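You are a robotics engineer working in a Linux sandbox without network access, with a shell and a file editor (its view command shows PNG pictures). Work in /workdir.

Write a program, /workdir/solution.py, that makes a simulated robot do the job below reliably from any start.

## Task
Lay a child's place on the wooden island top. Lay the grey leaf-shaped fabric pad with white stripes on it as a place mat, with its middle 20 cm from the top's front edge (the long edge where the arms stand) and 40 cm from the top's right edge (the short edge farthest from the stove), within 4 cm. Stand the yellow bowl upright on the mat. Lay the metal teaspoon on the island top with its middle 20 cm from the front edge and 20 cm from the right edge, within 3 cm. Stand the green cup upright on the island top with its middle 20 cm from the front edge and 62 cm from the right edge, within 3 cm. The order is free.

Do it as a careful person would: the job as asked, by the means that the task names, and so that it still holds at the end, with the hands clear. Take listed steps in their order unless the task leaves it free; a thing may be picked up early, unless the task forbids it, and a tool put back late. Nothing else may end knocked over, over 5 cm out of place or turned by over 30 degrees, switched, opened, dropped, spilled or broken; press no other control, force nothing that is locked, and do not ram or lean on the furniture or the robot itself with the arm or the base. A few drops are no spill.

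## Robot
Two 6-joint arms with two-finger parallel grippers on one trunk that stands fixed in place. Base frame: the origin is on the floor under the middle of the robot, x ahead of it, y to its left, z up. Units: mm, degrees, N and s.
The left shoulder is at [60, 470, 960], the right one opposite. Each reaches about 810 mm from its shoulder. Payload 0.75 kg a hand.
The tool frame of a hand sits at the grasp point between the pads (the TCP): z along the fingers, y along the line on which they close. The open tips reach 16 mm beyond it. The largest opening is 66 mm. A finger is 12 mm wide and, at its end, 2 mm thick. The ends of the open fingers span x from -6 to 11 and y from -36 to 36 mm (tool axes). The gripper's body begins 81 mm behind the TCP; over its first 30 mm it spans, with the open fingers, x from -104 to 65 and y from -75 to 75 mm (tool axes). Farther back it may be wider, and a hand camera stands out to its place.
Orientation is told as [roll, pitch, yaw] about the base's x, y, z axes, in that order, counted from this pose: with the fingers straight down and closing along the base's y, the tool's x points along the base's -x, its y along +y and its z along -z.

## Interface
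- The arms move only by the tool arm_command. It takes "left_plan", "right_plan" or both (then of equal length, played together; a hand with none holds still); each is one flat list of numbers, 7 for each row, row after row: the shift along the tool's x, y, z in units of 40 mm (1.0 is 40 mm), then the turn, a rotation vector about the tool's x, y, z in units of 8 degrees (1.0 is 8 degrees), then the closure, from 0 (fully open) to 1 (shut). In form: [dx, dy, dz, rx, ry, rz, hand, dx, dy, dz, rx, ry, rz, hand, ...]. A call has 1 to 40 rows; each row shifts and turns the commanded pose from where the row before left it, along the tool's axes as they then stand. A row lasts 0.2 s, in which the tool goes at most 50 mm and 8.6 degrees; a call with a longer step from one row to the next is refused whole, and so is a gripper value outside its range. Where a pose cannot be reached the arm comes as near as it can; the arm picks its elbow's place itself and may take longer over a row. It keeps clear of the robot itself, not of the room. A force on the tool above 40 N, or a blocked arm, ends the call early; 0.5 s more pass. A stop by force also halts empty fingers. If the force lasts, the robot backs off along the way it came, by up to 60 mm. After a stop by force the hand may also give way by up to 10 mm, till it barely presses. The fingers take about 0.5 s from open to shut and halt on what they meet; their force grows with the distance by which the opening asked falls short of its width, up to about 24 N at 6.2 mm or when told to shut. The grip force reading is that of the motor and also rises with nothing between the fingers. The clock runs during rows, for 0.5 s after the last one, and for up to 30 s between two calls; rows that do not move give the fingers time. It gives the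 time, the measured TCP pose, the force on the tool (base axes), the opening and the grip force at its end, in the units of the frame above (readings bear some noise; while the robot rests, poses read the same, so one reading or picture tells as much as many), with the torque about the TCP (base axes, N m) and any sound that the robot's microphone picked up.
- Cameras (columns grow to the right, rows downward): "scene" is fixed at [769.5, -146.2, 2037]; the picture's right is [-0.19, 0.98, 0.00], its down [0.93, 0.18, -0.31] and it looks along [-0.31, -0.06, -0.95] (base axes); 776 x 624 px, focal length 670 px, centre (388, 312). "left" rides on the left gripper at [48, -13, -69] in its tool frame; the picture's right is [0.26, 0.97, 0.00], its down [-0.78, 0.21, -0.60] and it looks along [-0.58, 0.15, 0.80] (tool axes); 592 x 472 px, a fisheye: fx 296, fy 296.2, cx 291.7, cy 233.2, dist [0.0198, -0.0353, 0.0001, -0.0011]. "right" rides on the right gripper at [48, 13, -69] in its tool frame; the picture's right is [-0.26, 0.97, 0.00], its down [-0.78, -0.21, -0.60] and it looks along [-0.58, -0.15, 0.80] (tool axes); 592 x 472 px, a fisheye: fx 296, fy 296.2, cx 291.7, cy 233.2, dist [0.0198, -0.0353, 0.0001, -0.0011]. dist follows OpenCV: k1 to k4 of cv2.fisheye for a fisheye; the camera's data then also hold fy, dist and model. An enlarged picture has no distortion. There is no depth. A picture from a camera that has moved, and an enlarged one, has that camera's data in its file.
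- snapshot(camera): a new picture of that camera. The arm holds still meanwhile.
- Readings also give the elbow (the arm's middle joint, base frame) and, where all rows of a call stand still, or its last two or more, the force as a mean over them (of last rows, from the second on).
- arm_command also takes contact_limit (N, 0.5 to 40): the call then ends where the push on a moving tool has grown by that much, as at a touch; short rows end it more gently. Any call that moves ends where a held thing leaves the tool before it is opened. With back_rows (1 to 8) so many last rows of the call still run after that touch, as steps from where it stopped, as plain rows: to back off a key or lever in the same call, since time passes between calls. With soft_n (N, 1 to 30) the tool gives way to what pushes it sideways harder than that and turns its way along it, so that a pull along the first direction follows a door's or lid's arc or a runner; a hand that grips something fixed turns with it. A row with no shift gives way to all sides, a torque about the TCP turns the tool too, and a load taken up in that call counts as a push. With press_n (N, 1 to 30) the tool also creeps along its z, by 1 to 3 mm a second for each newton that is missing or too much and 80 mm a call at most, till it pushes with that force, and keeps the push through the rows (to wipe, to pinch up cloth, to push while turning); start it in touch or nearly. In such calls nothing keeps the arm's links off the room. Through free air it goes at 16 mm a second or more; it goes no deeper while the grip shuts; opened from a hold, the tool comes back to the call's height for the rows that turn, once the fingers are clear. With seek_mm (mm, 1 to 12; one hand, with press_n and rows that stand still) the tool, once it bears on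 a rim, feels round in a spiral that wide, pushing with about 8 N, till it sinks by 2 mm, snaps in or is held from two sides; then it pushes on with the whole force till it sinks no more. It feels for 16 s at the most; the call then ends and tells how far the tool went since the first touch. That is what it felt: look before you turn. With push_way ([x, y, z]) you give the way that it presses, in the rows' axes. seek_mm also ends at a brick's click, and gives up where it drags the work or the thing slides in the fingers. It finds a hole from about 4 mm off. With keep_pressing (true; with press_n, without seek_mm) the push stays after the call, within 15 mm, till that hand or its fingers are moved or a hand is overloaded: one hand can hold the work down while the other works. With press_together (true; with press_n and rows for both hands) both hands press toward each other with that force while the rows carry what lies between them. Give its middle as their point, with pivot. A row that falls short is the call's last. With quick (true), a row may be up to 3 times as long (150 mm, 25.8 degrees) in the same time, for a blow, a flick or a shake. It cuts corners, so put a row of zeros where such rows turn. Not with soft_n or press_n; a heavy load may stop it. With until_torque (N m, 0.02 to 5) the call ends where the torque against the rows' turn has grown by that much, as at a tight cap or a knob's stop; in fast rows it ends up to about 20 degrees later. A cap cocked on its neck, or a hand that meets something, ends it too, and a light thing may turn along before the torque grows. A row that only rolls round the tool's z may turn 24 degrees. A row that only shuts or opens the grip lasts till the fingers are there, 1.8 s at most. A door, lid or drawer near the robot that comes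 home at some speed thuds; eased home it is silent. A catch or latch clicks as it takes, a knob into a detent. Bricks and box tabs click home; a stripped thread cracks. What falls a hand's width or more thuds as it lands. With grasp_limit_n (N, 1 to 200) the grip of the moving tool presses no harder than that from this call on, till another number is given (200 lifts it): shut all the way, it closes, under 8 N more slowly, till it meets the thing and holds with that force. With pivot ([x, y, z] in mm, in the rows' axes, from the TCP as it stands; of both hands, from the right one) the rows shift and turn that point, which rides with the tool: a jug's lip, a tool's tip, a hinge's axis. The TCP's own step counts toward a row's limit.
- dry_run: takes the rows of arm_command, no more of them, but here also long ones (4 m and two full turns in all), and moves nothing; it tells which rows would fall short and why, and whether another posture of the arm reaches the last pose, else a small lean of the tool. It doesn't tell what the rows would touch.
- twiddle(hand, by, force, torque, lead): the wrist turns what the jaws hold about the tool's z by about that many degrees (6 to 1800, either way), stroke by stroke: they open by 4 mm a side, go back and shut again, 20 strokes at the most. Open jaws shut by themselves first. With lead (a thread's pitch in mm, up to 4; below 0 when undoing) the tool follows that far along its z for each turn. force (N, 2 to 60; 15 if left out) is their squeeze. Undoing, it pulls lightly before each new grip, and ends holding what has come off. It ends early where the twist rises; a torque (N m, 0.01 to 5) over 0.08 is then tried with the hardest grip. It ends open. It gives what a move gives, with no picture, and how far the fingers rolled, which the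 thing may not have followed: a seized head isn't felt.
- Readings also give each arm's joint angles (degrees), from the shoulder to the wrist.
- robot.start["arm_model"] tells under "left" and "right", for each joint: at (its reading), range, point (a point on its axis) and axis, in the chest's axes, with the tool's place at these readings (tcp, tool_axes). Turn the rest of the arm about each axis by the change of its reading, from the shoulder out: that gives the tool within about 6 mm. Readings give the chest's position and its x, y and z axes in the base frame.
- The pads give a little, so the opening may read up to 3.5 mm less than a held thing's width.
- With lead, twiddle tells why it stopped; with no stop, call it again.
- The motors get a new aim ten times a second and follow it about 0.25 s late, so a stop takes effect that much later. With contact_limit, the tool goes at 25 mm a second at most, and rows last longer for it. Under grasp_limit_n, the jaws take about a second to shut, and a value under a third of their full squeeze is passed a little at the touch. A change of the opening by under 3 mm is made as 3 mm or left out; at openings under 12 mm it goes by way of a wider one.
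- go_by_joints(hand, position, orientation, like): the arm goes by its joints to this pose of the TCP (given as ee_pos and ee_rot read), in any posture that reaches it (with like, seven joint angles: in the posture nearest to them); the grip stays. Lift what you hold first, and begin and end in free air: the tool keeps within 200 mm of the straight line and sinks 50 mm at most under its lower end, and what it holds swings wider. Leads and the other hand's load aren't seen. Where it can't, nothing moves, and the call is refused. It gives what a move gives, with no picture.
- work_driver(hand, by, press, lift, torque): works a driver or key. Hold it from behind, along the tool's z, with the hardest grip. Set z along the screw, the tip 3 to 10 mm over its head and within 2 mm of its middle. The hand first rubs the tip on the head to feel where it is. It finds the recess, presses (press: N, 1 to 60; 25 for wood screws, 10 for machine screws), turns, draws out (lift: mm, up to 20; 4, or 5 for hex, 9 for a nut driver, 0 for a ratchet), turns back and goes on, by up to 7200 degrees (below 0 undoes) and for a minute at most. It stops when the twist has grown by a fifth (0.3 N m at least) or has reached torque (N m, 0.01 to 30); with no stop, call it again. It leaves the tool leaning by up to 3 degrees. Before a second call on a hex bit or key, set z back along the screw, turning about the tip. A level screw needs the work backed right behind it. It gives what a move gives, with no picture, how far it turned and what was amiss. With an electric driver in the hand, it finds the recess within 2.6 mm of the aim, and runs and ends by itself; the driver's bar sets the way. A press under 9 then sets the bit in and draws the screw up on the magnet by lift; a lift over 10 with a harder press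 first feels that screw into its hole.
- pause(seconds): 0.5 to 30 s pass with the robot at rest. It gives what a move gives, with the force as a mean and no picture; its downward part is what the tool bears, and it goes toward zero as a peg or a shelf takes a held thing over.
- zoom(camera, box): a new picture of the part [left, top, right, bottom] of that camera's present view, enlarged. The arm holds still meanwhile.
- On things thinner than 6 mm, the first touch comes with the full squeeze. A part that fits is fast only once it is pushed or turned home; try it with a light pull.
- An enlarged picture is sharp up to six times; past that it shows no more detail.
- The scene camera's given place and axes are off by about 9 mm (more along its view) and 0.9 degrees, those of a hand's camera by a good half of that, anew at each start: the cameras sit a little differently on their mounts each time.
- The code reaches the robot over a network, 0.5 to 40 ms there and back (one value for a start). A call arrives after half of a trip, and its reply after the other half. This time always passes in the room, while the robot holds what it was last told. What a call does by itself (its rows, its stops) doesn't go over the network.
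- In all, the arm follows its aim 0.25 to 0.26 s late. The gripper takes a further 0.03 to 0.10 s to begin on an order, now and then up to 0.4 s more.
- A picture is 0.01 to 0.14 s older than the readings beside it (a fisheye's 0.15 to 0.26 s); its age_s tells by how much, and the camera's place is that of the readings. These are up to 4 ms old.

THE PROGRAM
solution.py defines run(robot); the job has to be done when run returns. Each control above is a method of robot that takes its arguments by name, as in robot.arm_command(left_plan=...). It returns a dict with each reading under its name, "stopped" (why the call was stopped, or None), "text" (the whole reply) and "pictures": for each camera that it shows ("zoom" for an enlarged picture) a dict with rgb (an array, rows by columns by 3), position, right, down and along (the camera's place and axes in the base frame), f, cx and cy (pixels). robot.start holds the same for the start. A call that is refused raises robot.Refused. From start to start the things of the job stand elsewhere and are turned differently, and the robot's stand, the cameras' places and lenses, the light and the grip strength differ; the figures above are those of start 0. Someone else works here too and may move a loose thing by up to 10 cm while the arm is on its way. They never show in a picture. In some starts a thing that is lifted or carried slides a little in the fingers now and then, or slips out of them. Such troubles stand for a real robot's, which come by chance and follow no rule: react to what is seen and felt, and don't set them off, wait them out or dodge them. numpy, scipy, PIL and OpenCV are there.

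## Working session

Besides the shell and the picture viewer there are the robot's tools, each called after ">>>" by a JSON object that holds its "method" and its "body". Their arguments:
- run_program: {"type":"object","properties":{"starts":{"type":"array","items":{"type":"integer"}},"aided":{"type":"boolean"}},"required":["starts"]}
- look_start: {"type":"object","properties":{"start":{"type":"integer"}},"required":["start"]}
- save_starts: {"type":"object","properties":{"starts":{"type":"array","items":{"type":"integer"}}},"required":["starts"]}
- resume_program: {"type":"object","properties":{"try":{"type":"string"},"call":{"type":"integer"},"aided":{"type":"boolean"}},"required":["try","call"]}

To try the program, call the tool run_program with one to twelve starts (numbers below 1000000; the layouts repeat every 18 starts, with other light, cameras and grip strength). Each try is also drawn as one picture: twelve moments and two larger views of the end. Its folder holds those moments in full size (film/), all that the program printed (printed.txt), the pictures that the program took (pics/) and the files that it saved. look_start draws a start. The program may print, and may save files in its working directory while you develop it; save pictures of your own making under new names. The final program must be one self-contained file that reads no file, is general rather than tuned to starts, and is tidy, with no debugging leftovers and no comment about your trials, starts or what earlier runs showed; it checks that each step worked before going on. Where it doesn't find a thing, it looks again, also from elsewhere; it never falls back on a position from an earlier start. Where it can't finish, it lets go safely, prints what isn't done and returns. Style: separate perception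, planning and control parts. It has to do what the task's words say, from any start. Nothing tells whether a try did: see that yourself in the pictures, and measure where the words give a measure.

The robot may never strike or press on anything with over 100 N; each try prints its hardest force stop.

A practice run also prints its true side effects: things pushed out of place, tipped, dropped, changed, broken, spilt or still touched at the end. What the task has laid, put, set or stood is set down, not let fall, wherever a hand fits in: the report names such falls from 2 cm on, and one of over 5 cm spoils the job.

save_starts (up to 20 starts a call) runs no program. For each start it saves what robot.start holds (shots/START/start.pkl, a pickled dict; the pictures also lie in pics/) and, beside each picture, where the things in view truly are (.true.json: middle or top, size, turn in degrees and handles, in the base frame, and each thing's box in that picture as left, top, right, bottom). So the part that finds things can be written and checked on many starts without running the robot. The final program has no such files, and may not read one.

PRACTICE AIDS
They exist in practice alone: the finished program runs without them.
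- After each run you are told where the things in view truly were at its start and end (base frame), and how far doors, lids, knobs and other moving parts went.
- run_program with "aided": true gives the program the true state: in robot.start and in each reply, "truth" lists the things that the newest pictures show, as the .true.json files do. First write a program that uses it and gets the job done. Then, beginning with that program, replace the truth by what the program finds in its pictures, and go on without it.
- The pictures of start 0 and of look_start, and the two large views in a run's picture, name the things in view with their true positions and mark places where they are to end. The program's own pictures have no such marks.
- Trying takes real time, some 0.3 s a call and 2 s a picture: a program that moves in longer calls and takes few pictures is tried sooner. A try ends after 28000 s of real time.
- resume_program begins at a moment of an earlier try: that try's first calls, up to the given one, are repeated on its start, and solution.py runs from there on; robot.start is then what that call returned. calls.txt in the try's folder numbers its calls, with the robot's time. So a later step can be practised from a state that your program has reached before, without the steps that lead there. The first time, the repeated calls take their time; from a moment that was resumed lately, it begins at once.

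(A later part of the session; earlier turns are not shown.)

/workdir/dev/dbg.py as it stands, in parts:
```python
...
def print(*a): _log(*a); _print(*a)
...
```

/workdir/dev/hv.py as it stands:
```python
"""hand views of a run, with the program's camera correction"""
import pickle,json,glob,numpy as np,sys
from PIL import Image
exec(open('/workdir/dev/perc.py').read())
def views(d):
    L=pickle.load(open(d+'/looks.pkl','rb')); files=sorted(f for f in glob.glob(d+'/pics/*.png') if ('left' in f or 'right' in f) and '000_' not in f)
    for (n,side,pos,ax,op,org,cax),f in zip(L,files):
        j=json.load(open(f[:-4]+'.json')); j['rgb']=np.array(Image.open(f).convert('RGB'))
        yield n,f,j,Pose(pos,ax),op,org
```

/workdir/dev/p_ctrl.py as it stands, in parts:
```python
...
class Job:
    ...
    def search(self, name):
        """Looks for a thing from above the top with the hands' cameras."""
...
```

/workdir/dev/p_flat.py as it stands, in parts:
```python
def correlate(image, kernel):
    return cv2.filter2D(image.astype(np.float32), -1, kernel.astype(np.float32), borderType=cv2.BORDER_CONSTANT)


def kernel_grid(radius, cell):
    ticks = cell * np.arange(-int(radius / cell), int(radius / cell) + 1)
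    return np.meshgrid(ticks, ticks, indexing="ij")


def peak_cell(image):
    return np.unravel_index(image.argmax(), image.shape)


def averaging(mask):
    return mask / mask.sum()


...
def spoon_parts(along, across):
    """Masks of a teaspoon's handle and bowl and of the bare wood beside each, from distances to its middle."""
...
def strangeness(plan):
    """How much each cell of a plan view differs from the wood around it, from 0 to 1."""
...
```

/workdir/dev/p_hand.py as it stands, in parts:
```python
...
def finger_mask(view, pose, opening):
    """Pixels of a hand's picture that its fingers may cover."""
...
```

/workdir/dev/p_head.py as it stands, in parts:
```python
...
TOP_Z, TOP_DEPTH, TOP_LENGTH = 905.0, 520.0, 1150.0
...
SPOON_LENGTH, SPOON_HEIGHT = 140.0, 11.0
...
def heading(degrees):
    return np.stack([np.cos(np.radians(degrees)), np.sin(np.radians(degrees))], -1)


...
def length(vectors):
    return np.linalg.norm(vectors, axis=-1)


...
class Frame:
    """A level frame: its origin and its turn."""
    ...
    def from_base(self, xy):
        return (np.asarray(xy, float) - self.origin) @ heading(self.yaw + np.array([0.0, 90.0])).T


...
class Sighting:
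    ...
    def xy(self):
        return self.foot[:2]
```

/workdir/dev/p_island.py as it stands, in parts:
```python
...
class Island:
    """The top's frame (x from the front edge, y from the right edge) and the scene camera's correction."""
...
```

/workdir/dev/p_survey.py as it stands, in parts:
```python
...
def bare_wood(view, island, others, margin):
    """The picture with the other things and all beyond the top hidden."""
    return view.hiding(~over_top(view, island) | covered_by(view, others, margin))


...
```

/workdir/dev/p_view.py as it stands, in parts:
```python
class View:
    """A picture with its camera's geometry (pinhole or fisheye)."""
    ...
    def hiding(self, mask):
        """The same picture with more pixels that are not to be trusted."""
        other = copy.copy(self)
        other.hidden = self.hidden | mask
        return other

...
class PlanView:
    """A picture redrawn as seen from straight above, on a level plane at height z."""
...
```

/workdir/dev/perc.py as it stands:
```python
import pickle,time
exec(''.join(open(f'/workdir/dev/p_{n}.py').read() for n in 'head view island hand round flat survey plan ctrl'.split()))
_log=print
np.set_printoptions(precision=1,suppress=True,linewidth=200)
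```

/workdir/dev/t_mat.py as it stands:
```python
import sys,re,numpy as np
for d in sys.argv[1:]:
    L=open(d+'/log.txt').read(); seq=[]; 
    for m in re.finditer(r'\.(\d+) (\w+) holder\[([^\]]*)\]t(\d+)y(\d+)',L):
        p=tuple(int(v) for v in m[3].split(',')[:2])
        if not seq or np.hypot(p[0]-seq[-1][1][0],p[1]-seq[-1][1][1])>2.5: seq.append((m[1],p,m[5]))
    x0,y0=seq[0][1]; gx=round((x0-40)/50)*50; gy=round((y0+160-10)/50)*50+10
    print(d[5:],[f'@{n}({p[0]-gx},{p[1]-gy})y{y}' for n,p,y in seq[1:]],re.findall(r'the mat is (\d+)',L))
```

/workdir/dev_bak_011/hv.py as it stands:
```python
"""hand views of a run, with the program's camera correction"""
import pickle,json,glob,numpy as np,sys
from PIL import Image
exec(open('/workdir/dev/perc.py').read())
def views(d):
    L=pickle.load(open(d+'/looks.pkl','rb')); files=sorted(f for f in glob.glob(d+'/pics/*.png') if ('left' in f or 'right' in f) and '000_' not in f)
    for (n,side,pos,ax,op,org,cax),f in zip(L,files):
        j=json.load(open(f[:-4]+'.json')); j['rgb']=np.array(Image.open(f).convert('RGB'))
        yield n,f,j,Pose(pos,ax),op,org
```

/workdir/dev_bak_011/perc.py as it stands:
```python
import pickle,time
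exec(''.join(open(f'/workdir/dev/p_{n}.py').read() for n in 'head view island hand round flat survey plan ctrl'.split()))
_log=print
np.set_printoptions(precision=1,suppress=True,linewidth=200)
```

```bash
cd /workdir && python3 dev/summ.py -h runs/014_start*; python3 dev/t_mat.py runs/014_*; grep -H "^MOVE spoon" runs/014_*/log.txt | sed -e 's/release.*post//' | cut -c6-
```

```text
== runs/014_start21
  @3 mat/r (-17,-14|.52) (-23,-14|.26)
  @17 cup/l (4,-10|.00) (3,-8|.96) (2,-6|.88) h13t2d0 h13t2d0 h16t2d0 h23t2d1 h17t2d0 h17t2d0 h15t3d0
  @52 bowl/l (-8,-11|.00) (-5,-7|.96) (-5,-7|.92) h35t6d1 h46t6d0 h38t6d0 h36t6d0 h36t5d1 h34t5d2 h36t5d1
  @87 spoon/r (5,-8|.59) !Starting over with the spoon: test refusal.
  @94 spoon/r (5,-7|.59) !Starting over with the spoon: test refusal.
  @101 spoon/r (1,-10|.59) (-2,-6|.61) (-2,-8|.62) <119 _follow2<transport:stopped in row 6 (right hand): the held thing left the tool; the commanded pose is now the measured one> !Starting over with the spoon: the right arm stopped (stopped in row 6 (right hand): the held thing left the tool; the commanded pose is now the measured one).
  @125 spoon/r (6,-9|.78) (2,-4|.76) (0,-3|.66) <139 _follow2<transport:stopped in row 9 (right hand): the held thing left the tool; the commanded pose is now the measured one> !Starting over with the spoon: the right arm stopped (stopped in row 9 (right hand): the held thing left the tool; the commanded pose is now the measured one).
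  @145 spoon/r (3,-9|.78) (-1,-7|.75) (-3,-6|.70)
  end: bowl on mat [-15 -17  30] tilts {'mat': '90', 'bowl': '6', 'spoon': '3', 'cup': '0'}
== runs/014_start23
  @3 mat/r (-8,4|.60) (-6,1|.38)
  @17 cup/l (13,-3|.00) (8,-7|.85) (4,-5|.82) h13t3d0 h23t4d0 h18t4d0 h18t4d9 h27t4d9 h27t4d9 h27t5d9
  @53 spoon/r (6,8|.75) !Starting over with the spoon: test refusal.
  @60 spoon/r (7,9|.75) !Starting over with the spoon: test refusal.
  @67 spoon/r (8,6|.78) !Starting over with the spoon: test refusal.
  @74 spoon/r (8,3|.77) (4,1|.69) (2,2|.69)
  @104 bowl/l (1,-11|.88) (2,-9|.54) (1,-7|.46) h9t3d0 h16t2d0 h20t2d0 h15t2d0 h15t2d0 h16t2d0 h15t2d0
  @139 bowl/r (-3,10|.79) (-5,6|.75) (-6,6|.58) h20t3d0 h1t3d0 h21t3d1 h41t3d0 h37t3d0 h38t4d0 h38t4d0
  end: bowl on mat [-20  -7  30] tilts {'mat': '88', 'bowl': '7', 'spoon': '0', 'cup': '0'}
== runs/014_start24
  @3 mat/r (-6,-19|.58) (-12,-14|.29)
  @17 bowl/l (-13,-18|.00) (-9,-8|.96) (-10,-5|.92) h27t3d0 h37t3d0 h39t3d1 h35t3d2 h31t3d2 h29t2d2 h26t0d0
  @52 cup/l (-2,-20|.00) (-4,-15|.96) (-4,-14|.83) h20t6d0 h24t6d0 h21t7d0 h19t7d0 h19t7d0 h18t6d0 h18t6d1
  @87 spoon/r (-63,60|.62) !Starting over with the spoon: the spoon isn't where it was.
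  @91 spoon/r (10,-21|.61) !Starting over with the spoon: test refusal.
  @98 spoon/r (17,-11|.66) !Starting over with the spoon: test refusal.
  @105 spoon/r (1,-28|.58) !Starting over with the spoon: test refusal.
  @112 spoon/r (-8,-35|.49) (-11,-34|.41) !Starting over with the spoon: the spoon isn't where it was.
  @120 spoon/r (10,-19|.76) (3,-15|.65) !Starting over with the spoon: the spoon isn't where it was.
  @128 spoon/r (11,-20|.66) (4,-14|.68) (2,-11|.59)
  @160 spoon/r (13,-12|.73) (7,-3|.74) (7,-2|.63) !Starting over with the spoon: the spoon has slipped out.
  end: bowl on mat [-22  -9  30] tilts {'mat': '88', 'bowl': '7', 'spoon': '18', 'cup': '0'}
== runs/014_start28
  @3 mat/r (-19,7|.66) (-17,-3|.47)
  @18 bowl/l (-21,5|.00) (-12,9|.96) (-7,11|.88) h33t6d0 h44t6d4 h43t7d2 h40t7d0 h35t7d0 h36t7d0 h30t6d2
  @53 cup/l (-17,-9|.00) (-13,-6|.96) (-13,-5|.88) h15t4d0 h16t4d4 h17t4d6 h20t4d5 h17t4d5 h18t4d5 h18t4d5
  @88 spoon/r (-9,12|.72) !Starting over with the spoon: test refusal.
  @95 spoon/r (-9,12|.71) !Starting over with the spoon: test refusal.
  @102 spoon/r (-6,16|.70) (-2,14|.75) (-2,10|.75)
  end: bowl on mat [-21  -3  30] tilts {'mat': '87', 'bowl': '7', 'spoon': '13', 'cup': '0'}
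== runs/014_start37
  @3 mat/r (-12,10|.55) (-8,3|.39)
  @17 spoon/r (-7,17|.85) !Starting over with the spoon: test refusal.
  @24 spoon/r (-7,16|.84) !Starting over with the spoon: test refusal.
  @31 spoon/r (-3,20|.76) !Starting over with the spoon: test refusal.
  @38 spoon/r (3,25|.71) (3,26|.65) !Starting over with the spoon: the spoon isn't where it was.
  @46 bowl/l (7,-2|.75) (-1,-3|.62) !Starting over with the bowl: the bowl isn't where it was.
  @54 spoon/r (-7,13|.79) (-5,7|.75) (-5,4|.66)
  @84 bowl/l (2,-1|.83) (-0,-4|.75) (-1,-4|.62) h29t2d0 h47t3d0 h35t2d0 h37t2d0 h37t2d0 h34t3d0 h38t3d0
  @119 cup/l (4,-0|.00) (2,-1|.92) (2,-1|.83) h20t1d0 h21t1d1 h20t1d0 h15t1d0 h13t1d1 h17t1d1 h19t2d1
  end: bowl on mat [-5 -8 31] tilts {'mat': '92', 'bowl': '7', 'spoon': '0', 'cup': '0'}
== runs/014_start45
  @3 mat/r (-1,-12|.60) (-10,-12|.33)
  @17 bowl/l (14,12|.00) !Starting over with the bowl: the bowl isn't where it was.
  @21 bowl/l (9,13|.00) (5,2|.92) (3,0|.83) h24t5d2 h28t5d4 h46t6d3 h57t7d5 h51t8d0 h45t10d0 h46t11d0
  @56 cup/l (9,18|.33) (8,13|.92) (7,12|.72) h15t3d0 h20t3d1 h18t3d1 h15t3d1 h16t3d0 h13t3d0 h16t4d0
  @91 spoon/r (16,-1|.74) !Starting over with the spoon: test refusal. [spoon MOVED [  8 -57   0] @98 d187->260]
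  @98 spoon/r (16,-4|.66) !Starting over with the spoon: test refusal.
  @105 spoon/r (14,-10|.51) (4,-9|.61) (2,-10|.65)
  @135 spoon/r (15,-9|.44) (7,-2|.71) (5,0|.64)
  end: bowl on mat [-20 -10  30] tilts {'mat': '88', 'bowl': '7', 'spoon': '13', 'cup': '0'}
== runs/014_start5
  @3 mat/r (-4,5|.66) (-5,1|.43)
  @17 cup/l (15,-4|.00) [cup MOVED [ 62 -24   0] @21 d165->147] (11,1|.00) !Starting over with the cup: the cup isn't where it was.
  @25 cup/l (13,-2|.00) (9,-4|.92) (6,-7|.83) h14t3d0 h21t2d0 h17t2d0 h18t1d1 h16t1d1 h18t1d2 h17t0d2
  @60 spoon/r (6,8|.75) !Starting over with the spoon: test refusal.
  @67 spoon/r (6,8|.75) !Starting over with the spoon: test refusal.
  @74 spoon/r (7,4|.74) !Starting over with the spoon: test refusal.
  @81 spoon/r (8,2|.72) (3,-3|.71) (2,-2|.69)
  @111 bowl/l (10,-8|.00) (4,-7|.88) (2,-7|.83) h11t1d0 h15t1d0 h22t1d0 h18t1d0 h14t1d0 h14t1d0 h17t1d0
  @146 bowl/r (-1,13|.83) (-4,9|.75) (-4,8|.75) h26t0d0 h15t1d0 h25t1d0 h37t1d0 h36t1d0 h36t5d0 h39t5d0
  end: bowl on mat [-11   6  31] tilts {'mat': '89', 'bowl': '6', 'spoon': '0', 'cup': '0'}
== runs/014_start52
  @3 mat/r (-22,-0|.55) (-20,-8|.38)
  @18 bowl/l (1,4|.79) (0,3|.96) (-0,2|.88) h29t2d1 h42t2d5 h39t2d0 h35t2d0 h35t3d0 h34t2d0 h32t3d0
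  @53 cup/l (-2,2|.00) (-1,2|.92) (-0,2|.83) h12t1d1 h18t1d0 h19t1d1 h17t1d1 h16t1d1 h15t1d1 h16t1d1
  @88 spoon/r (-11,6|.79) !Starting over with the spoon: test refusal. [spoon MOVED [ 45 -80   0] @95 d179->279]
  @95 spoon/r (-9,7|.72) !Starting over with the spoon: test refusal.
  @102 spoon/r (-6,9|.67) !Starting over with the spoon: test refusal.
  @109 spoon/r (-1,14|.64) (1,10|.65) (2,10|.69)
  end: bowl on mat [-17  -7  30] tilts {'mat': '88', 'bowl': '7', 'spoon': '0', 'cup': '0'}
014_start21 ['@17(8,7)y90'] ['5']
014_start23 ['@17(18,10)y89'] ['11']
014_start24 ['@17(13,5)y90'] ['3']
014_start28 ['@18(10,3)y86'] ['3']
014_start37 ['@17(12,11)y89'] ['10']
014_start45 ['@17(12,-4)y89'] ['2']
014_start5 ['@17(15,4)y89'] ['3']
014_start52 ['@18(11,9)y89'] ['9']
014_start21/log.txt:MOVE spoon right grasp [ 288.3 -394.5  921. ] z[  0.   0. -10.]  [array([317.,  61., -74.]), array([131.,  71.,  29.])]
014_start21/log.txt:MOVE spoon right grasp [ 288.3 -394.5  921. ] z[  0.   0. -10.]  [array([317.,  61., -74.]), array([131.,  71.,  29.])]
014_start21/log.txt:MOVE spoon right grasp [ 288.4 -398.1  920.6] z[-0.1  2.2 -9.7]  [array([327.,  60., -93.]), array([171.,  56.,  37.])]
014_start21/log.txt:MOVE spoon right grasp [ 344.1 -346.8  921. ] z[  0.   0. -10.]  [array([257.,  62., -35.]), array([132.,  71.,  29.])]
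014_start21/log.txt:MOVE spoon right grasp [ 342.8 -353.1  920.6] z[ 1.1  2.  -9.7]  [array([292.,  51., -51.]), array([168.,  56.,  37.])]
014_start23/log.txt:MOVE spoon right grasp [ 344.9 -275.4  921. ] z[  0.   0. -10.]  [array([226.,  63., -56.]), array([84., 77., 27.])]
014_start23/log.txt:MOVE spoon right grasp [ 344.9 -275.4  921. ] z[  0.   0. -10.]  [array([226.,  63., -56.]), array([84., 77., 27.])]
014_start23/log.txt:MOVE spoon right grasp [ 344.9 -278.2  920.6] z[ 0.   2.2 -9.7]  [array([250.,  56., -70.]), array([126.,  60.,  33.])]
014_start23/log.txt:MOVE spoon right grasp [ 344.9 -282.4  919.4] z[ 0.   4.4 -9. ]  [array([274.,  52., -89.]), array([169.,  44.,  45.])]
014_start24/log.txt:MOVE spoon right grasp [ 317.  -390.9  921. ] z[  0.   0. -10.]  [array([293.,  61., -75.]), array([137.,  70.,  30.])]
014_start24/log.txt:MOVE spoon right grasp [ 317.  -390.9  921. ] z[  0.   0. -10.]  [array([293.,  61., -75.]), array([137.,  70.,  30.])]
014_start24/log.txt:MOVE spoon right grasp [ 316.9 -387.3  920.6] z[ 0.1 -2.2 -9.7]  [array([281.,  66., -60.]), array([98., 86., 26.])]
014_start24/log.txt:MOVE spoon right grasp [ 317.2 -394.5  920.6] z[-0.1  2.2 -9.7]  [array([303.,  60., -93.]), array([178.,  55.,  37.])]
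014_start24/log.txt:MOVE spoon right grasp [ 317.3 -397.9  919.4] z[-0.2  4.4 -9. ]  [array([ 310.,   62., -111.]), array([219.,  41.,  52.])]
014_start24/log.txt:MOVE spoon right grasp [ 313.1 -412.8  921. ] z[  0.   0. -10.]  [array([301.,  61., 101.]), array([150.,  69.,  27.])]
014_start24/log.txt:MOVE spoon right grasp [ 327.4 -393.7  921. ] z[  0.   0. -10.]  [array([285.,  61., -76.]), array([130.,  71.,  29.])]
014_start24/log.txt:MOVE spoon right grasp [ 473.5 -274.   921. ] z[  0.   0. -10.]  [array([121.,  72.,  27.]), array([128.,  71.,  29.])]
014_start28/log.txt:MOVE spoon right grasp [ 305.3 -267.1  921. ] z[  0.   0. -10.]  [array([249.,  62., -54.]), array([97., 75., 35.])]
014_start28/log.txt:MOVE spoon right grasp [ 305.3 -267.1  921. ] z[  0.   0. -10.]  [array([249.,  62., -54.]), array([97., 75., 35.])]
014_start28/log.txt:MOVE spoon right grasp [ 305.6 -270.7  920.6] z[-0.2  2.2 -9.7]  [array([275.,  55., -70.]), array([136.,  60.,  42.])]
014_start37/log.txt:MOVE spoon right grasp [ 334.5 -262.4  921. ] z[  0.   0. -10.]  [array([226.,  63., -56.]), array([84., 77., 26.])]
014_start37/log.txt:MOVE spoon right grasp [ 334.6 -262.   921. ] z[  0.   0. -10.]  [array([226.,  63., -56.]), array([84., 77., 26.])]
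014_start37/log.txt:MOVE spoon right grasp [ 334.8 -265.6  920.6] z[-0.1  2.2 -9.7]  [array([250.,  56., -70.]), array([127.,  60.,  32.])]
014_start37/log.txt:MOVE spoon right grasp [ 334.9 -269.   919.4] z[-0.2  4.4 -9. ]  [array([274.,  53., -89.]), array([169.,  43.,  44.])]
014_start37/log.txt:MOVE spoon right grasp [ 338.7 -260.6  921. ] z[  0.   0. -10.]  [array([222.,  63., 124.]), array([80., 78., 26.])]
014_start45/log.txt:MOVE spoon right grasp [ 285.7 -212.6  921. ] z[  0.   0. -10.]  [array([228.,  63., -42.]), array([121.,  72.,  31.])]
014_start45/log.txt:MOVE spoon right grasp [ 293.7 -269.8  921. ] z[  0.   0. -10.]  [array([259.,  62., -50.]), array([121.,  72.,  31.])]
014_start45/log.txt:MOVE spoon right grasp [ 293.7 -273.4  920.6] z[-0.   2.2 -9.7]  [array([286.,  54., -66.]), array([161.,  57.,  38.])]
014_start45/log.txt:MOVE spoon right grasp [ 464.2 -263.6  921. ] z[  0.   0. -10.]  [array([124.,  72.,  31.]), array([127.,  71.,  29.])]
014_start5/log.txt:MOVE spoon right grasp [ 347.2 -274.9  921. ] z[  0.   0. -10.]  [array([223.,  63., -58.]), array([81., 78., 27.])]
014_start5/log.txt:MOVE spoon right grasp [ 347.2 -274.9  921. ] z[  0.   0. -10.]  [array([223.,  63., -58.]), array([81., 78., 27.])]
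014_start5/log.txt:MOVE spoon right grasp [ 347.3 -278.5  920.6] z[-0.1  2.2 -9.7]  [array([247.,  56., -72.]), array([123.,  60.,  33.])]
014_start5/log.txt:MOVE spoon right grasp [ 347.5 -281.9  919.4] z[-0.2  4.4 -9. ]  [array([269.,  54., -91.]), array([166.,  44.,  45.])]
014_start52/log.txt:MOVE spoon right grasp [ 277.4 -208.   921. ] z[  0.   0. -10.]  [array([230.,  63., -41.]), array([104.,  74.,  37.])]
014_start52/log.txt:MOVE spoon right grasp [ 321.5 -288.9  921. ] z[  0.   0. -10.]  [array([250.,  62., -52.]), array([104.,  74.,  37.])]
014_start52/log.txt:MOVE spoon right grasp [ 321.3 -292.5  920.6] z[ 0.1  2.2 -9.7]  [array([276.,  54., -67.]), array([142.,  60.,  45.])]
014_start52/log.txt:MOVE spoon right grasp [ 321.1 -295.9  919.4] z[ 0.2  4.4 -9. ]  [array([302.,  51., -87.]), array([179.,  47.,  59.])]
```

```bash
cd /workdir && awk '/MOVE bowl/{c++} c==2 && /MOVE cup/{exit} c==2' runs/014_start45/log.txt | cut -c1-190 | grep -v "rise\|park" | sed -n '12,60p'; awk '/MOVE spoon/{f=1} f' runs/014_start24/log.txt | cut -c1-190 | grep -v "rise\|park\|lag\|mat scene\|bowl scene\|cup scene" | head -120
```

```text
  .26 t54.6 l _follow2<steer<approach n9 [389.8, 139.3, 967.2] [18.3, -24.9, -67.6] F[-4.0, 4.8, 3.1] w34.1 g0.1 
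    lag [-1.6  3.7  2.3] r 374 h 177
  .27 left holder[462,-44,914]t89y89 bowl[447,154,928]t0y-82 teaspoon[282,-218,912]t0y90 cup[383,299,948]t0y82
  wide bowl hand [450.3 154.2 906.1] yaw0 lean[ 2.8 -3. ] sup0.83
  see bowl hand [450.3 154.2 906.1] yaw0 lean[ 2.8 -3. ] sup0.83
  .28 t56.6 l _follow2<steer<take n7 [394.1, 131.5, 951.5] [18.1, -24.6, -67.5] F[-8.3, 10.0, 0.5] w34.1 g0.0 
    lag [-3.8  4.8  0.7] r 385 h 163
  .29 t58.4 l _follow2<steer<take n6 [401.8, 124.5, 941.2] [18.0, -24.7, -67.6] F[-9.6, 9.8, 0.3] w34.1 g0.1 
    lag [-4.5  2.5  0.7] r 394 h 152
  .30 t59.3 l grip<take n1 [402.0, 124.6, 941.2] [18.1, -24.7, -67.6] F[-6.5, 7.9, 1.6] w4.4 g32.7 
  .31 t60.0 l grip<take n1 [402.0, 124.6, 941.2] [18.1, -24.7, -67.6] F[-7.6, 8.4, 1.4] w4.2 g32.4 
  .32 left holder[462,-44,914]t89y89 bowl[450,152,934]t6y-86 teaspoon[282,-218,912]t0y90 cup[383,299,948]t0y82
  .33 t62.9 l _follow2<transport n11 [403.0, 124.3, 960.3] [17.4, -22.8, -67.3] F[-0.1, -2.1, -9.6] w4.2 g32.6 
    lag [ -3.3   2.3 -18.9] r 394 h 191
  .34 left holder[462,-44,914]t89y89 bowl[450,151,952]t5y-86 teaspoon[282,-218,912]t0y90 cup[383,299,948]t0y82
HELD bowl [450.3 155.  923.8] droop 1.7 4.2
  .35 t64.2 l _follow2<transport n3 [398.5, 116.2, 964.0] [17.2, -22.8, -70.6] F[0.9, -1.6, -7.3] w4.2 g33.0 
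    lag [ -1.7   4.9 -16.9] r 396 h 193
  .36 left holder[462,-44,914]t89y89 bowl[447,139,956]t5y-89 teaspoon[282,-218,912]t0y90 cup[383,299,948]t0y82
HELD bowl [447.4 144.  927.3] droop 3.8 4.2
  .37 t65.8 l _follow2<transport n5 [395.7, 101.7, 980.8] [17.8, -23.4, -74.6] F[-0.2, 0.1, -3.8] w4.2 g33.2 
    lag [ -2.9   3.6 -11.7] r 403 h 204
  .38 left holder[462,-44,914]t89y89 bowl[446,121,974]t6y-93 teaspoon[282,-218,912]t0y90 cup[383,299,948]t0y82
HELD bowl [446.8 126.  944.6] droop 2.8 4.2
  .39 t67.7 l _follow2<transport n6 [394.3, 77.5, 989.5] [18.2, -24.8, -82.1] F[-9.2, 13.3, -3.4] w4.2 g32.4 
    lag [-1.8  5.6  0.2] r 420 h 201
  .40 left holder[462,-44,914]t89y89 bowl[448,90,985]t7y-101 teaspoon[282,-218,912]t0y90 cup[383,299,948]t0y82
HELD bowl [448.4  94.2 953.4] droop 4.7 4.2
  .41 t69.5 l _follow2<transport n6 [393.6, 49.6, 982.9] [18.4, -24.8, -90.0] F[-10.5, 11.9, -3.8] w3.4 g32.3 
    lag [-0.9  3.7  1.7] r 438 h 193
  .42 left holder[462,-44,914]t89y89 bowl[448,53,979]t8y-112 teaspoon[282,-218,912]t0y90 cup[383,299,948]t0y82
HELD bowl [449.6  58.8 947. ] droop 0.0 3.4
  .43 t71.8 l _follow2<transport n8 [392.2, 11.1, 974.8] [18.3, -24.8, -101.1] F[-6.4, 8.4, 0.4] w2.9 g33.1 
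    lag [-1.6  3.9  1.5] r 470 h 185
  .44 left holder[462,-44,914]t89y89 bowl[447,2,973]t10y-126 teaspoon[282,-218,912]t0y90 cup[383,299,948]t0y82
HELD bowl [448.8   9.3 938.8] droop 0.0 2.9
  .45 t73.8 l _follow2<transport n7 [395.4, -27.3, 973.3] [18.3, -24.8, -112.5] F[-7.3, 9.9, 0.4] w2.9 g33.1 
    lag [0.1 4.3 0.5] r 507 h 185
  .46 left holder[462,-44,914]t89y89 bowl[447,-47,974]t11y-137 teaspoon[282,-218,912]t0y90 cup[383,299,948]t0y82
HELD bowl [450.6 -40.2 937.3] droop 0.0 2.9
  .47 t75.7 l _follow2<steer<transport n6 [394.6, -31.3, 965.8] [18.4, -24.8, -112.6] F[-7.9, 11.3, -0.5] w2.9 g32.6 
    lag [-0.6  4.6  1.1] r 511 h 176
  .48 t77.6 l _follow2<touch_down<let_go n7 [396.6, -33.5, 949.1] [19.0, -25.1, -112.7] F[0.9, -1.4, 4.6] w2.9 g32.7 
    lag [ 1.4  2.4 10. ] r 511 h 151
  .49 t79.1 l _follow2<touch_down<let_go n5 [396.8, -34.2, 948.9] [19.2, -25.3, -112.9] F[1.9, -1.7, 8.3] w2.9 g33.0 
    lag [ 1.6  1.7 10. ] r 511 h 151
  .50 t80.3 l _follow2<let_go n3 [396.7, -34.3, 948.8] [19.2, -25.3, -112.9] F[1.1, 0.2, 4.7] w2.9 g33.1 
    lag [1.5 1.6 6.9] r 511 h 154
  .51 t81.2 l grip<let_go n1 [395.3, -33.4, 946.2] [18.6, -24.9, -112.7] F[-7.2, 10.6, 1.4] w33.8 g0.0 
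MOVE spoon right grasp [ 317.  -390.9  921. ] z[  0.   0. -10.] release [ 444.7 -255.3  921. ] z[  0.   0. -10.] post [array([293.,  61., -75.]), array([137.,  70.,  30.])]
  .88 t129.0 r _follow2<travel<come_near<approach n12 [315.2, -388.8, 1101.9] [-0.4, 1.1, 92.2] F[-1.1, 0.7, 4.4] w65.9 g0.0 
  .89 right holder[463,-36,915]t88y90 bowl[441,-45,945]t7y-42 teaspoon[324,-379,912]t0y90 cup[456,174,948]t0y-39
  see spoon hand [ 260.7 -318.9  905. ] yaw89 lean[0. 0.] sup0.62
Starting over with the spoon: the spoon isn't where it was.
  .91 scene holder[463,-36,915]t88y90 bowl[441,-45,945]t7y-42 teaspoon[324,-379,912]t0y90 cup[456,174,948]t0y-39
  see spoon scene [ 317.  -390.9  905. ] yaw92 lean[0. 0.] sup0.71
MOVE spoon right grasp [ 317.  -390.9  921. ] z[  0.   0. -10.] release [ 444.7 -255.3  921. ] z[  0.   0. -10.] post [array([293.,  61., -75.]), array([137.,  70.,  30.])]
  .92 t136.6 r _follow2<travel<come_near<approach n12 [316.3, -387.5, 1103.9] [-0.7, 0.2, 91.6] F[2.9, 2.5, 7.6] w65.9 g0.1 
  .93 right holder[463,-36,915]t88y90 bowl[441,-45,945]t7y-42 teaspoon[324,-379,912]t0y90 cup[456,174,948]t0y-39
  see spoon hand [ 334.4 -399.7  905. ] yaw92 lean[0. 0.] sup0.61
  .94 t139.5 r _follow2<come_near<approach n11 [318.7, -388.5, 982.4] [-0.8, 0.2, 91.7] F[1.2, 1.5, 7.2] w65.9 g0.0 
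Starting over with the spoon: test refusal.
  .98 scene holder[463,-36,915]t88y90 bowl[441,-45,945]t7y-42 teaspoon[324,-379,912]t0y90 cup[456,174,948]t0y-39
  see spoon scene [ 317.  -390.9  905. ] yaw92 lean[0. 0.] sup0.70
MOVE spoon right grasp [ 316.9 -387.3  920.6] z[ 0.1 -2.2 -9.7] release [ 448.3 -255.3  920.6] z[-2.2  0.  -9.7] post [array([281.,  66., -60.]), array([98., 86., 26.])]
  .99 t150.5 r _follow2<travel<come_near<approach n12 [313.6, -358.9, 1101.0] [-0.7, 13.1, 92.1] F[-9.3, -5.1, -7.9] w65.9 g0.0 
  .100 right holder[463,-36,915]t88y90 bowl[441,-45,945]t7y-42 teaspoon[324,-379,912]t0y90 cup[456,174,948]t0y-39
  see spoon hand [ 341.2 -390.3  905. ] yaw92 lean[0. 0.] sup0.66
  .101 t153.4 r _follow2<come_near<approach n11 [318.6, -369.7, 980.7] [-1.3, 12.8, 92.2] F[0.7, 1.8, 8.3] w65.9 g0.0 
Starting over with the spoon: test refusal.
  .105 scene holder[463,-36,915]t88y90 bowl[441,-45,945]t7y-42 teaspoon[324,-379,912]t0y90 cup[456,174,948]t0y-39
  see spoon scene [ 317.  -390.9  905. ] yaw92 lean[0. 0.] sup0.70
MOVE spoon right grasp [ 317.2 -394.5  920.6] z[-0.1  2.2 -9.7] release [ 441.1 -255.3  920.6] z[ 2.2 -0.  -9.7] post [array([303.,  60., -93.]), array([178.,  55.,  37.])]
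  .106 t164.2 r _follow2<travel<come_near<approach n13 [318.6, -416.6, 1096.1] [0.7, -12.3, 91.7] F[11.0, 0.5, 8.5] w65.9 g0.1 
  .107 right holder[463,-36,915]t88y90 bowl[441,-45,945]t7y-42 teaspoon[324,-379,912]t0y90 cup[456,174,948]t0y-39
  see spoon hand [ 324.6 -407.2  905. ] yaw92 lean[0. 0.] sup0.58
  .108 t167.2 r _follow2<come_near<approach n11 [318.2, -406.3, 977.1] [-0.5, -12.4, 91.9] F[1.6, -0.6, 8.8] w65.9 g0.0 
Starting over with the spoon: test refusal.
  .112 scene holder[463,-36,915]t88y90 bowl[441,-45,945]t7y-42 teaspoon[324,-379,912]t0y90 cup[456,174,948]t0y-39
  see spoon scene [ 317.  -390.9  905. ] yaw92 lean[0. 0.] sup0.70
MOVE spoon right grasp [ 317.3 -397.9  919.4] z[-0.2  4.4 -9. ] release [ 437.7 -255.2  919.4] z[ 4.4 -0.  -9. ] post [array([ 310.,   62., -111.]), array([219.,  41.,  52.])]
  .113 t179.0 r _follow2<travel<come_near<approach n14 [319.2, -440.3, 1105.3] [-0.8, -24.7, 92.4] F[1.2, 1.0, 8.1] w65.9 g0.1 
  .114 right holder[463,-36,915]t88y90 bowl[441,-45,945]t7y-42 teaspoon[324,-379,912]t0y90 cup[456,174,948]t0y-39
  see spoon hand [ 316.1 -414.   905. ] yaw91 lean[0. 0.] sup0.49
  .115 t181.9 r _follow2<come_near<approach n11 [321.5, -419.6, 974.8] [-0.9, -24.8, 92.3] F[2.9, -1.7, 7.4] w65.9 g0.0 
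  .116 right holder[463,-36,915]t88y90 bowl[441,-45,945]t7y-42 teaspoon[324,-379,912]t0y90 cup[456,174,948]t0y-39
  see spoon hand [ 313.1 -412.8  905. ] yaw93 lean[0. 0.] sup0.41
Starting over with the spoon: the spoon isn't where it was.
  .120 scene holder[463,-36,915]t88y90 bowl[441,-45,945]t7y-42 teaspoon[324,-379,912]t0y90 cup[456,174,948]t0y-39
  see spoon scene [ 317.  -390.9  905. ] yaw92 lean[0. 0.] sup0.70
MOVE spoon right grasp [ 313.1 -412.8  921. ] z[  0.   0. -10.] release [ 440.7 -277.2  921. ] z[  0.   0. -10.] post [array([301.,  61., 101.]), array([150.,  69.,  27.])]
  .121 t196.9 r _follow2<travel<come_near<approach n27 [316.6, -407.3, 1099.5] [0.1, -0.4, -87.7] F[10.9, 4.1, 9.7] w65.9 g0.1 
  .122 right holder[463,-36,915]t88y90 bowl[441,-45,945]t7y-42 teaspoon[324,-379,912]t0y90 cup[456,174,948]t0y-39
  see spoon hand [ 334.4 -398.3  905. ] yaw91 lean[0. 0.] sup0.76
  .123 t199.8 r _follow2<come_near<approach n11 [316.9, -408.0, 982.4] [1.4, -0.2, -87.8] F[1.7, 0.7, 7.3] w65.9 g0.0 
  .124 right holder[463,-36,915]t88y90 bowl[441,-45,945]t7y-42 teaspoon[324,-379,912]t0y90 cup[456,174,948]t0y-39
  see spoon hand [ 327.4 -393.7  905. ] yaw94 lean[0. 0.] sup0.65
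Starting over with the spoon: the spoon isn't where it was.
  .128 scene holder[463,-36,915]t88y90 bowl[441,-45,945]t7y-42 teaspoon[324,-379,912]t0y90 cup[456,174,948]t0y-39
  see spoon scene [ 313.1 -412.8  905. ] yaw92 lean[0. 0.] sup0.70
MOVE spoon right grasp [ 327.4 -393.7  921. ] z[  0.   0. -10.] release [ 455.  -258.1  921. ] z[  0.   0. -10.] post [array([285.,  61., -76.]), array([130.,  71.,  29.])]
  .129 t214.2 r _follow2<travel<come_near<approach n13 [326.3, -386.9, 1099.2] [0.1, 1.2, 92.3] F[-8.1, -0.9, -4.2] w65.9 g0.2 
  .130 right holder[463,-36,915]t88y90 bowl[441,-45,945]t7y-42 teaspoon[324,-379,912]t0y90 cup[456,174,948]t0y-39
  see spoon hand [ 334.6 -399.3  905. ] yaw91 lean[0. 0.] sup0.66
  .131 t217.1 r _follow2<come_near<approach n11 [330.3, -388.9, 980.4] [-0.6, 1.0, 92.3] F[0.9, 1.4, 7.1] w65.9 g0.1 
  .132 right holder[463,-36,915]t88y90 bowl[441,-45,945]t7y-42 teaspoon[324,-379,912]t0y90 cup[456,174,948]t0y-39
  see spoon hand [ 328.4 -392.7  905. ] yaw93 lean[0. 0.] sup0.68
  .133 t219.4 r _follow2<steer<approach n8 [328.7, -392.2, 954.0] [-0.5, 1.0, 92.3] F[1.5, 0.6, 7.7] w30.1 g0.2 
  .134 right holder[463,-36,915]t88y90 bowl[441,-45,945]t7y-42 teaspoon[324,-379,912]t0y90 cup[456,174,948]t0y-39
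  see spoon hand [ 326.1 -390.2  905. ] yaw93 lean[0. 0.] sup0.59
  .135 t221.5 r _follow2<steer<take n7 [329.1, -393.2, 934.6] [-0.5, 1.0, 92.2] F[1.7, 2.8, 8.0] w30.1 g0.1 
  .136 t222.6 r _follow2<steer<take n3 [328.7, -393.4, 927.1] [-0.6, 0.9, 92.3] F[2.2, 0.5, 8.1] w30.1 g0.1 
  .137 t224.6 r _follow2<touch_down<take n7 [328.9, -393.5, 921.4] [-0.7, 0.9, 92.3] F[1.2, -0.2, 12.6] w29.8 g0.0 
  .138 t226.1 r _follow2<touch_down<take n5 [328.9, -393.5, 921.4] [-0.7, 0.9, 92.2] F[-0.7, -0.6, 10.4] w29.8 g0.1 
  .139 t227.2 r _follow2<take n3 [328.7, -393.5, 921.4] [-0.7, 0.9, 92.2] F[-2.4, -0.1, 3.0] w29.8 g0.1 
  .140 t228.1 r grip<take n1 [328.8, -393.5, 921.5] [-0.7, 0.9, 92.3] F[-0.9, -0.6, 1.1] w5.8 g33.0 
  .141 t228.8 r grip<take n1 [328.8, -393.5, 921.5] [-0.7, 0.9, 92.3] F[-1.6, -0.3, 1.8] w5.8 g32.9 
  .142 t231.2 r _follow2<transport n9 [323.7, -395.3, 938.5] [1.4, 1.5, 92.2] F[0.0, 0.6, -11.2] w5.8 g32.8 
HELD spoon [ 322.7 -394.7  922. ] droop 0.0 5.8
  .143 t232.9 r _follow2<transport n6 [339.7, -380.1, 945.9] [-0.2, 1.1, 84.5] F[-11.9, -5.6, -5.7] w5.8 g33.2 
HELD spoon [ 339.2 -379.3  929.4] droop 0.0 5.8
  .144 t234.4 r _follow2<transport n5 [348.5, -368.9, 938.9] [-0.1, 1.2, 76.7] F[-12.9, -5.7, -1.9] w5.8 g32.8 
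HELD spoon [ 348.1 -368.1  922.4] droop 0.0 5.8
  .145 t236.3 r _follow2<transport n7 [371.7, -346.8, 937.4] [-0.4, 1.1, 61.5] F[-14.1, -7.4, -4.5] w5.8 g32.5 
HELD spoon [ 371.6 -345.9  920.9] droop 0.0 5.8
  .146 t238.2 r _follow2<transport n7 [392.5, -323.2, 937.6] [-0.7, 0.8, 46.1] F[-14.1, -7.5, -4.2] w5.8 g33.6 
HELD spoon [ 392.8 -322.3  921.1] droop 0.0 5.8
  .147 t240.6 r _follow2<transport n9 [424.9, -289.3, 936.2] [-1.2, 0.6, 23.2] F[-15.4, -8.2, -4.7] w5.8 g32.8 
HELD spoon [ 425.6 -288.7  919.7] droop 0.0 5.8
  .148 t242.9 r _follow2<transport n9 [457.6, -256.3, 936.2] [-1.3, 0.1, 0.0] F[-16.9, -10.1, -4.6] w5.8 g33.5 
HELD spoon [ 458.6 -256.1  919.7] droop 0.0 5.8
  .149 t244.2 r _follow2<steer<transport n4 [459.1, -255.6, 932.5] [-1.0, -0.4, 0.0] F[4.1, 3.2, 6.3] w5.8 g33.4 
  .150 t246.1 r _follow2<touch_down<let_go n7 [458.9, -255.5, 923.8] [-0.9, -0.6, 0.1] F[3.6, 2.6, 8.3] w5.8 g33.2 
  .151 t247.7 r _follow2<touch_down<let_go n5 [458.9, -255.3, 922.1] [-0.9, -0.6, 0.1] F[3.4, 2.5, 8.1] w5.8 g32.9 
  .152 t249.2 r _follow2<touch_down<let_go n5 [458.8, -255.3, 920.2] [-0.8, -0.6, 0.1] F[4.3, 2.4, 8.3] w5.8 g33.1 
  .153 t250.7 r _follow2<touch_down<let_go n5 [458.9, -255.3, 920.2] [-0.8, -0.6, 0.1] F[5.1, 2.2, 10.4] w5.8 g33.2 
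  .154 t251.8 r _follow2<let_go n3 [458.8, -255.4, 920.2] [-0.8, -0.6, 0.1] F[-1.9, -1.8, 4.1] w5.8 g33.1 
  .155 t252.7 r grip<let_go n1 [458.0, -252.3, 920.6] [-0.5, -0.5, 0.3] F[-5.1, -0.7, 2.6] w29.4 g0.0 
  .156 t253.5 r grip<let_go n1 [457.9, -252.4, 920.6] [-0.5, -0.5, 0.3] F[-4.4, -0.5, 2.4] w29.4 g0.0 
  .160 scene holder[463,-36,915]t88y90 bowl[441,-45,945]t7y-42 teaspoon[469,-257,912]t5y-2 cup[456,174,948]t0y-39
  see spoon scene [ 473.5 -274.   905. ] yaw-2 lean[0. 0.] sup0.65
MOVE spoon right grasp [ 473.5 -274.   921. ] z[  0.   0. -10.] release [ 456.  -257.1  921. ] z[  0.   0. -10.] post [array([121.,  72.,  27.]), array([128.,  71.,  29.])]
  .161 t266.4 r _follow2<travel<come_near<approach n16 [458.7, -279.8, 1096.3] [-1.0, -0.3, -1.5] F[-21.1, -9.8, -14.1] w65.9 g0.0 
  .162 right holder[463,-36,915]t88y90 bowl[441,-45,945]t7y-42 teaspoon[469,-257,912]t5y-2 cup[456,174,948]t0y-39
  see spoon hand [ 482.3 -268.5  905. ] yaw-2 lean[0. 0.] sup0.73
  .163 t269.3 r _follow2<come_near<approach n11 [474.8, -274.1, 977.6] [-0.8, -0.7, -1.5] F[3.8, 2.9, 8.0] w65.9 g0.1 
  .164 right holder[463,-36,915]t88y90 bowl[441,-45,945]t7y-42 teaspoon[469,-257,912]t5y-2 cup[456,174,948]t0y-39
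  see spoon hand [ 475.8 -260.3  905. ] yaw0 lean[0. 0.] sup0.74
  .165 t271.6 r _follow2<steer<approach n8 [476.9, -262.2, 953.3] [-1.0, -0.3, -2.0] F[1.1, -0.5, 5.5] w29.8 g0.1 
  .166 right holder[463,-36,915]t88y90 bowl[441,-45,945]t7y-42 teaspoon[469,-257,912]t5y-2 cup[456,174,948]t0y-39
  see spoon hand [ 476.4 -259.3  905. ] yaw-3 lean[0. 0.] sup0.63
  .167 t273.7 r _follow2<steer<take n7 [475.9, -260.3, 936.1] [-0.9, -0.4, -2.1] F[4.8, 1.1, 7.3] w29.8 g0.1 
  .168 t275.0 r _follow2<steer<take n4 [475.4, -260.2, 926.6] [-0.9, -0.4, -2.1] F[5.0, 1.9, 7.1] w29.8 g0.1 
  .169 t276.9 r _follow2<touch_down<take n7 [476.1, -259.7, 920.3] [-0.9, -0.5, -2.2] F[7.5, 3.4, 12.7] w30.1 g0.6 
  .170 t278.4 r _follow2<touch_down<take n5 [476.1, -259.8, 920.3] [-0.9, -0.5, -2.2] F[3.9, 1.8, 8.4] w29.8 g0.4 
  .171 t279.5 r _follow2<take n3 [475.9, -260.0, 920.4] [-1.0, -0.4, -2.1] F[-2.4, -2.1, -0.4] w29.4 g0.0 
  .172 t280.5 r grip<take n1 [474.6, -260.6, 920.6] [-1.0, 0.0, -2.1] F[-9.5, -4.6, -0.2] w4.5 g33.1 
  .173 t281.2 r grip<take n1 [474.6, -260.6, 920.6] [-1.0, 0.0, -2.1] F[-9.4, -4.7, 0.4] w4.5 g33.0 
  .174 t283.5 r _follow2<transport n9 [472.2, -261.4, 934.5] [-1.9, 1.6, -2.2] F[-7.3, -3.1, -8.7] w0.0 g29.9 
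  .175 t284.4 r grip<let_go n1 [472.1, -261.5, 934.7] [-1.9, 1.6, -2.2] F[-6.9, -4.0, -9.0] w30.1 g0.0 
  .176 t285.1 r grip<let_go n1 [472.1, -261.5, 934.7] [-1.9, 1.6, -2.2] F[-6.2, -4.3, -8.9] w30.1 g0.1 
Starting over with the spoon: the spoon has slipped out.
  .180 scene holder[463,-36,915]t88y90 bowl[441,-45,945]t7y-42 teaspoon[455,-249,912]t18y25 cup[456,174,948]t0y-39
  see spoon scene [ 461.9 -251.5  905. ] yaw24 lean[0. 0.] sup0.66
Done: the mat is 3 mm from its goal.
Done: the bowl is 16 mm from its goal.
Done: the cup is 3 mm from its goal.
Done: the spoon is 9 mm from its goal.
```

```bash
cd /workdir/dev && cat > t_spoon.py <<'E'
import sys,re; sys.path.insert(0,'/workdir/dev')
from hv import *
from multiprocessing import Pool
def scores(plan,yaws,two):
    image=strangeness(plan); x,y=kernel_grid(80.,plan.cell); best=np.zeros(image.shape)
    for yaw in yaws:
        c,s=heading(yaw-plan.frame.yaw); al,ac=c*x+s*y,c*y-s*x
        h,b,w,a=spoon_parts(al,ac)
        def con(inn,out):
            if not two: return np.maximum(correlate(image,averaging(inn)-averaging(out)),0)
            return np.maximum(np.minimum(*(correlate(image,averaging(inn)-averaging(out&(k*ac>0))) for k in(-1,1))),0)
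        best=np.maximum(best,np.sqrt(con(h,b)*con(w,a)))
    return best
def one(d):
    L=open(d+'/log.txt').read(); out=[]; rng=np.random.default_rng(0)
    m=re.search(r'holder\[([^\]]*)\]',L); x0,y0=[int(v) for v in m[1].split(',')[:2]]; corner=np.array([round((x0-40)/50)*50-200,round((y0+150)/50)*50+10-400.])
    S={}
    for m in re.finditer(r'\.(\d+) (?:left|right) (.*)\n(?:  wide.*\n)?  see spoon hand',L):
        q=re.search(r'teaspoon\[([^\]]*)\]t\S+?y(\S+)',m[2])
        if q: S[int(m[1])]=(np.array([float(x) for x in q[1].split(',')]),float(q[2]))
    for n,f,j,pose,op,org in views(d):
        if n in S:
            t,yaw=S[n]; v=View(j); v.origin=org; v=v.hiding(finger_mask(v,pose,op)); r=[]
            isl=Island(Frame(corner),np.eye(3),np.zeros(3))
            for vv,two in((bare_wood(v,isl,{},4.),False),(v,False),(v,True)):
                plan=PlanView(vv,Frame(t[:2],yaw),(-140,140),(-100,100),TOP_Z+SPOON_HEIGHT,2.)
                sc=scores(plan,yaw+np.arange(-20,21,5),two); D=length(plan.xy-t[:2])
                c=peak_cell(sc*(D<32)); loc=plan.frame.from_base(plan.xy)-plan.frame.from_base(plan.xy[c])
                false=(sc*((np.abs(loc[...,1])>12)|(np.abs(loc[...,0])>35))*(D<70)).max()
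                r+=[sc[c],false]
            out.append((d[-11:],n,r))
    return out
R=sum(Pool().map(one,sorted(glob.glob('/workdir/runs/01[1234]_*'))),[])
A=np.array([r[2] for r in R]); np.set_printoptions(precision=2); print(len(A))
for k,nm in enumerate(('masked','open','open two-sided')):
    print(nm,'true',np.percentile(A[:,2*k],[0,2,10,50]),'false',np.percentile(A[:,2*k+1],[50,90,98,100]),'gap',np.sort(A[:,2*k]-A[:,2*k+1])[:6])
for r in R:
    if r[2][2]-r[2][3]<0.15 or r[2][4]-r[2][5]<0.15: print(r[0],r[1],np.array(r[2]))
E
time python3 t_spoon.py
```

```text
181
masked true [0.31 0.4  0.47 0.69] false [0.26 0.35 0.56 0.62] gap [-0.1  -0.02  0.02  0.06  0.06  0.09]
open true [0.34 0.43 0.59 0.69] false [0.31 0.4  0.45 0.5 ] gap [0.03 0.11 0.13 0.15 0.15 0.15]
open two-sided true [0.28 0.38 0.53 0.64] false [0.25 0.35 0.4  0.43] gap [0.05 0.09 0.1  0.1  0.11 0.12]
/012_start7 57 [0.33 0.31 0.34 0.31 0.28 0.23]
013_start21 202 [0.44 0.21 0.59 0.44 0.5  0.39]
013_start21 210 [0.45 0.2  0.59 0.43 0.51 0.38]
013_start21 218 [0.45 0.19 0.6  0.43 0.53 0.39]
013_start21 226 [0.44 0.2  0.57 0.42 0.48 0.39]
013_start21 234 [0.44 0.2  0.59 0.43 0.51 0.4 ]
013_start21 242 [0.45 0.19 0.59 0.42 0.51 0.39]
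013_start21 250 [0.45 0.19 0.59 0.44 0.52 0.4 ]
013_start23 94 [0.37 0.23 0.37 0.24 0.33 0.2 ]
014_start21 105 [0.49 0.27 0.64 0.49 0.61 0.4 ]
014_start37 42 [0.58 0.38 0.58 0.46 0.53 0.43]
real	0m24.066s
user	0m40.602s
sys	0m2.596s
```

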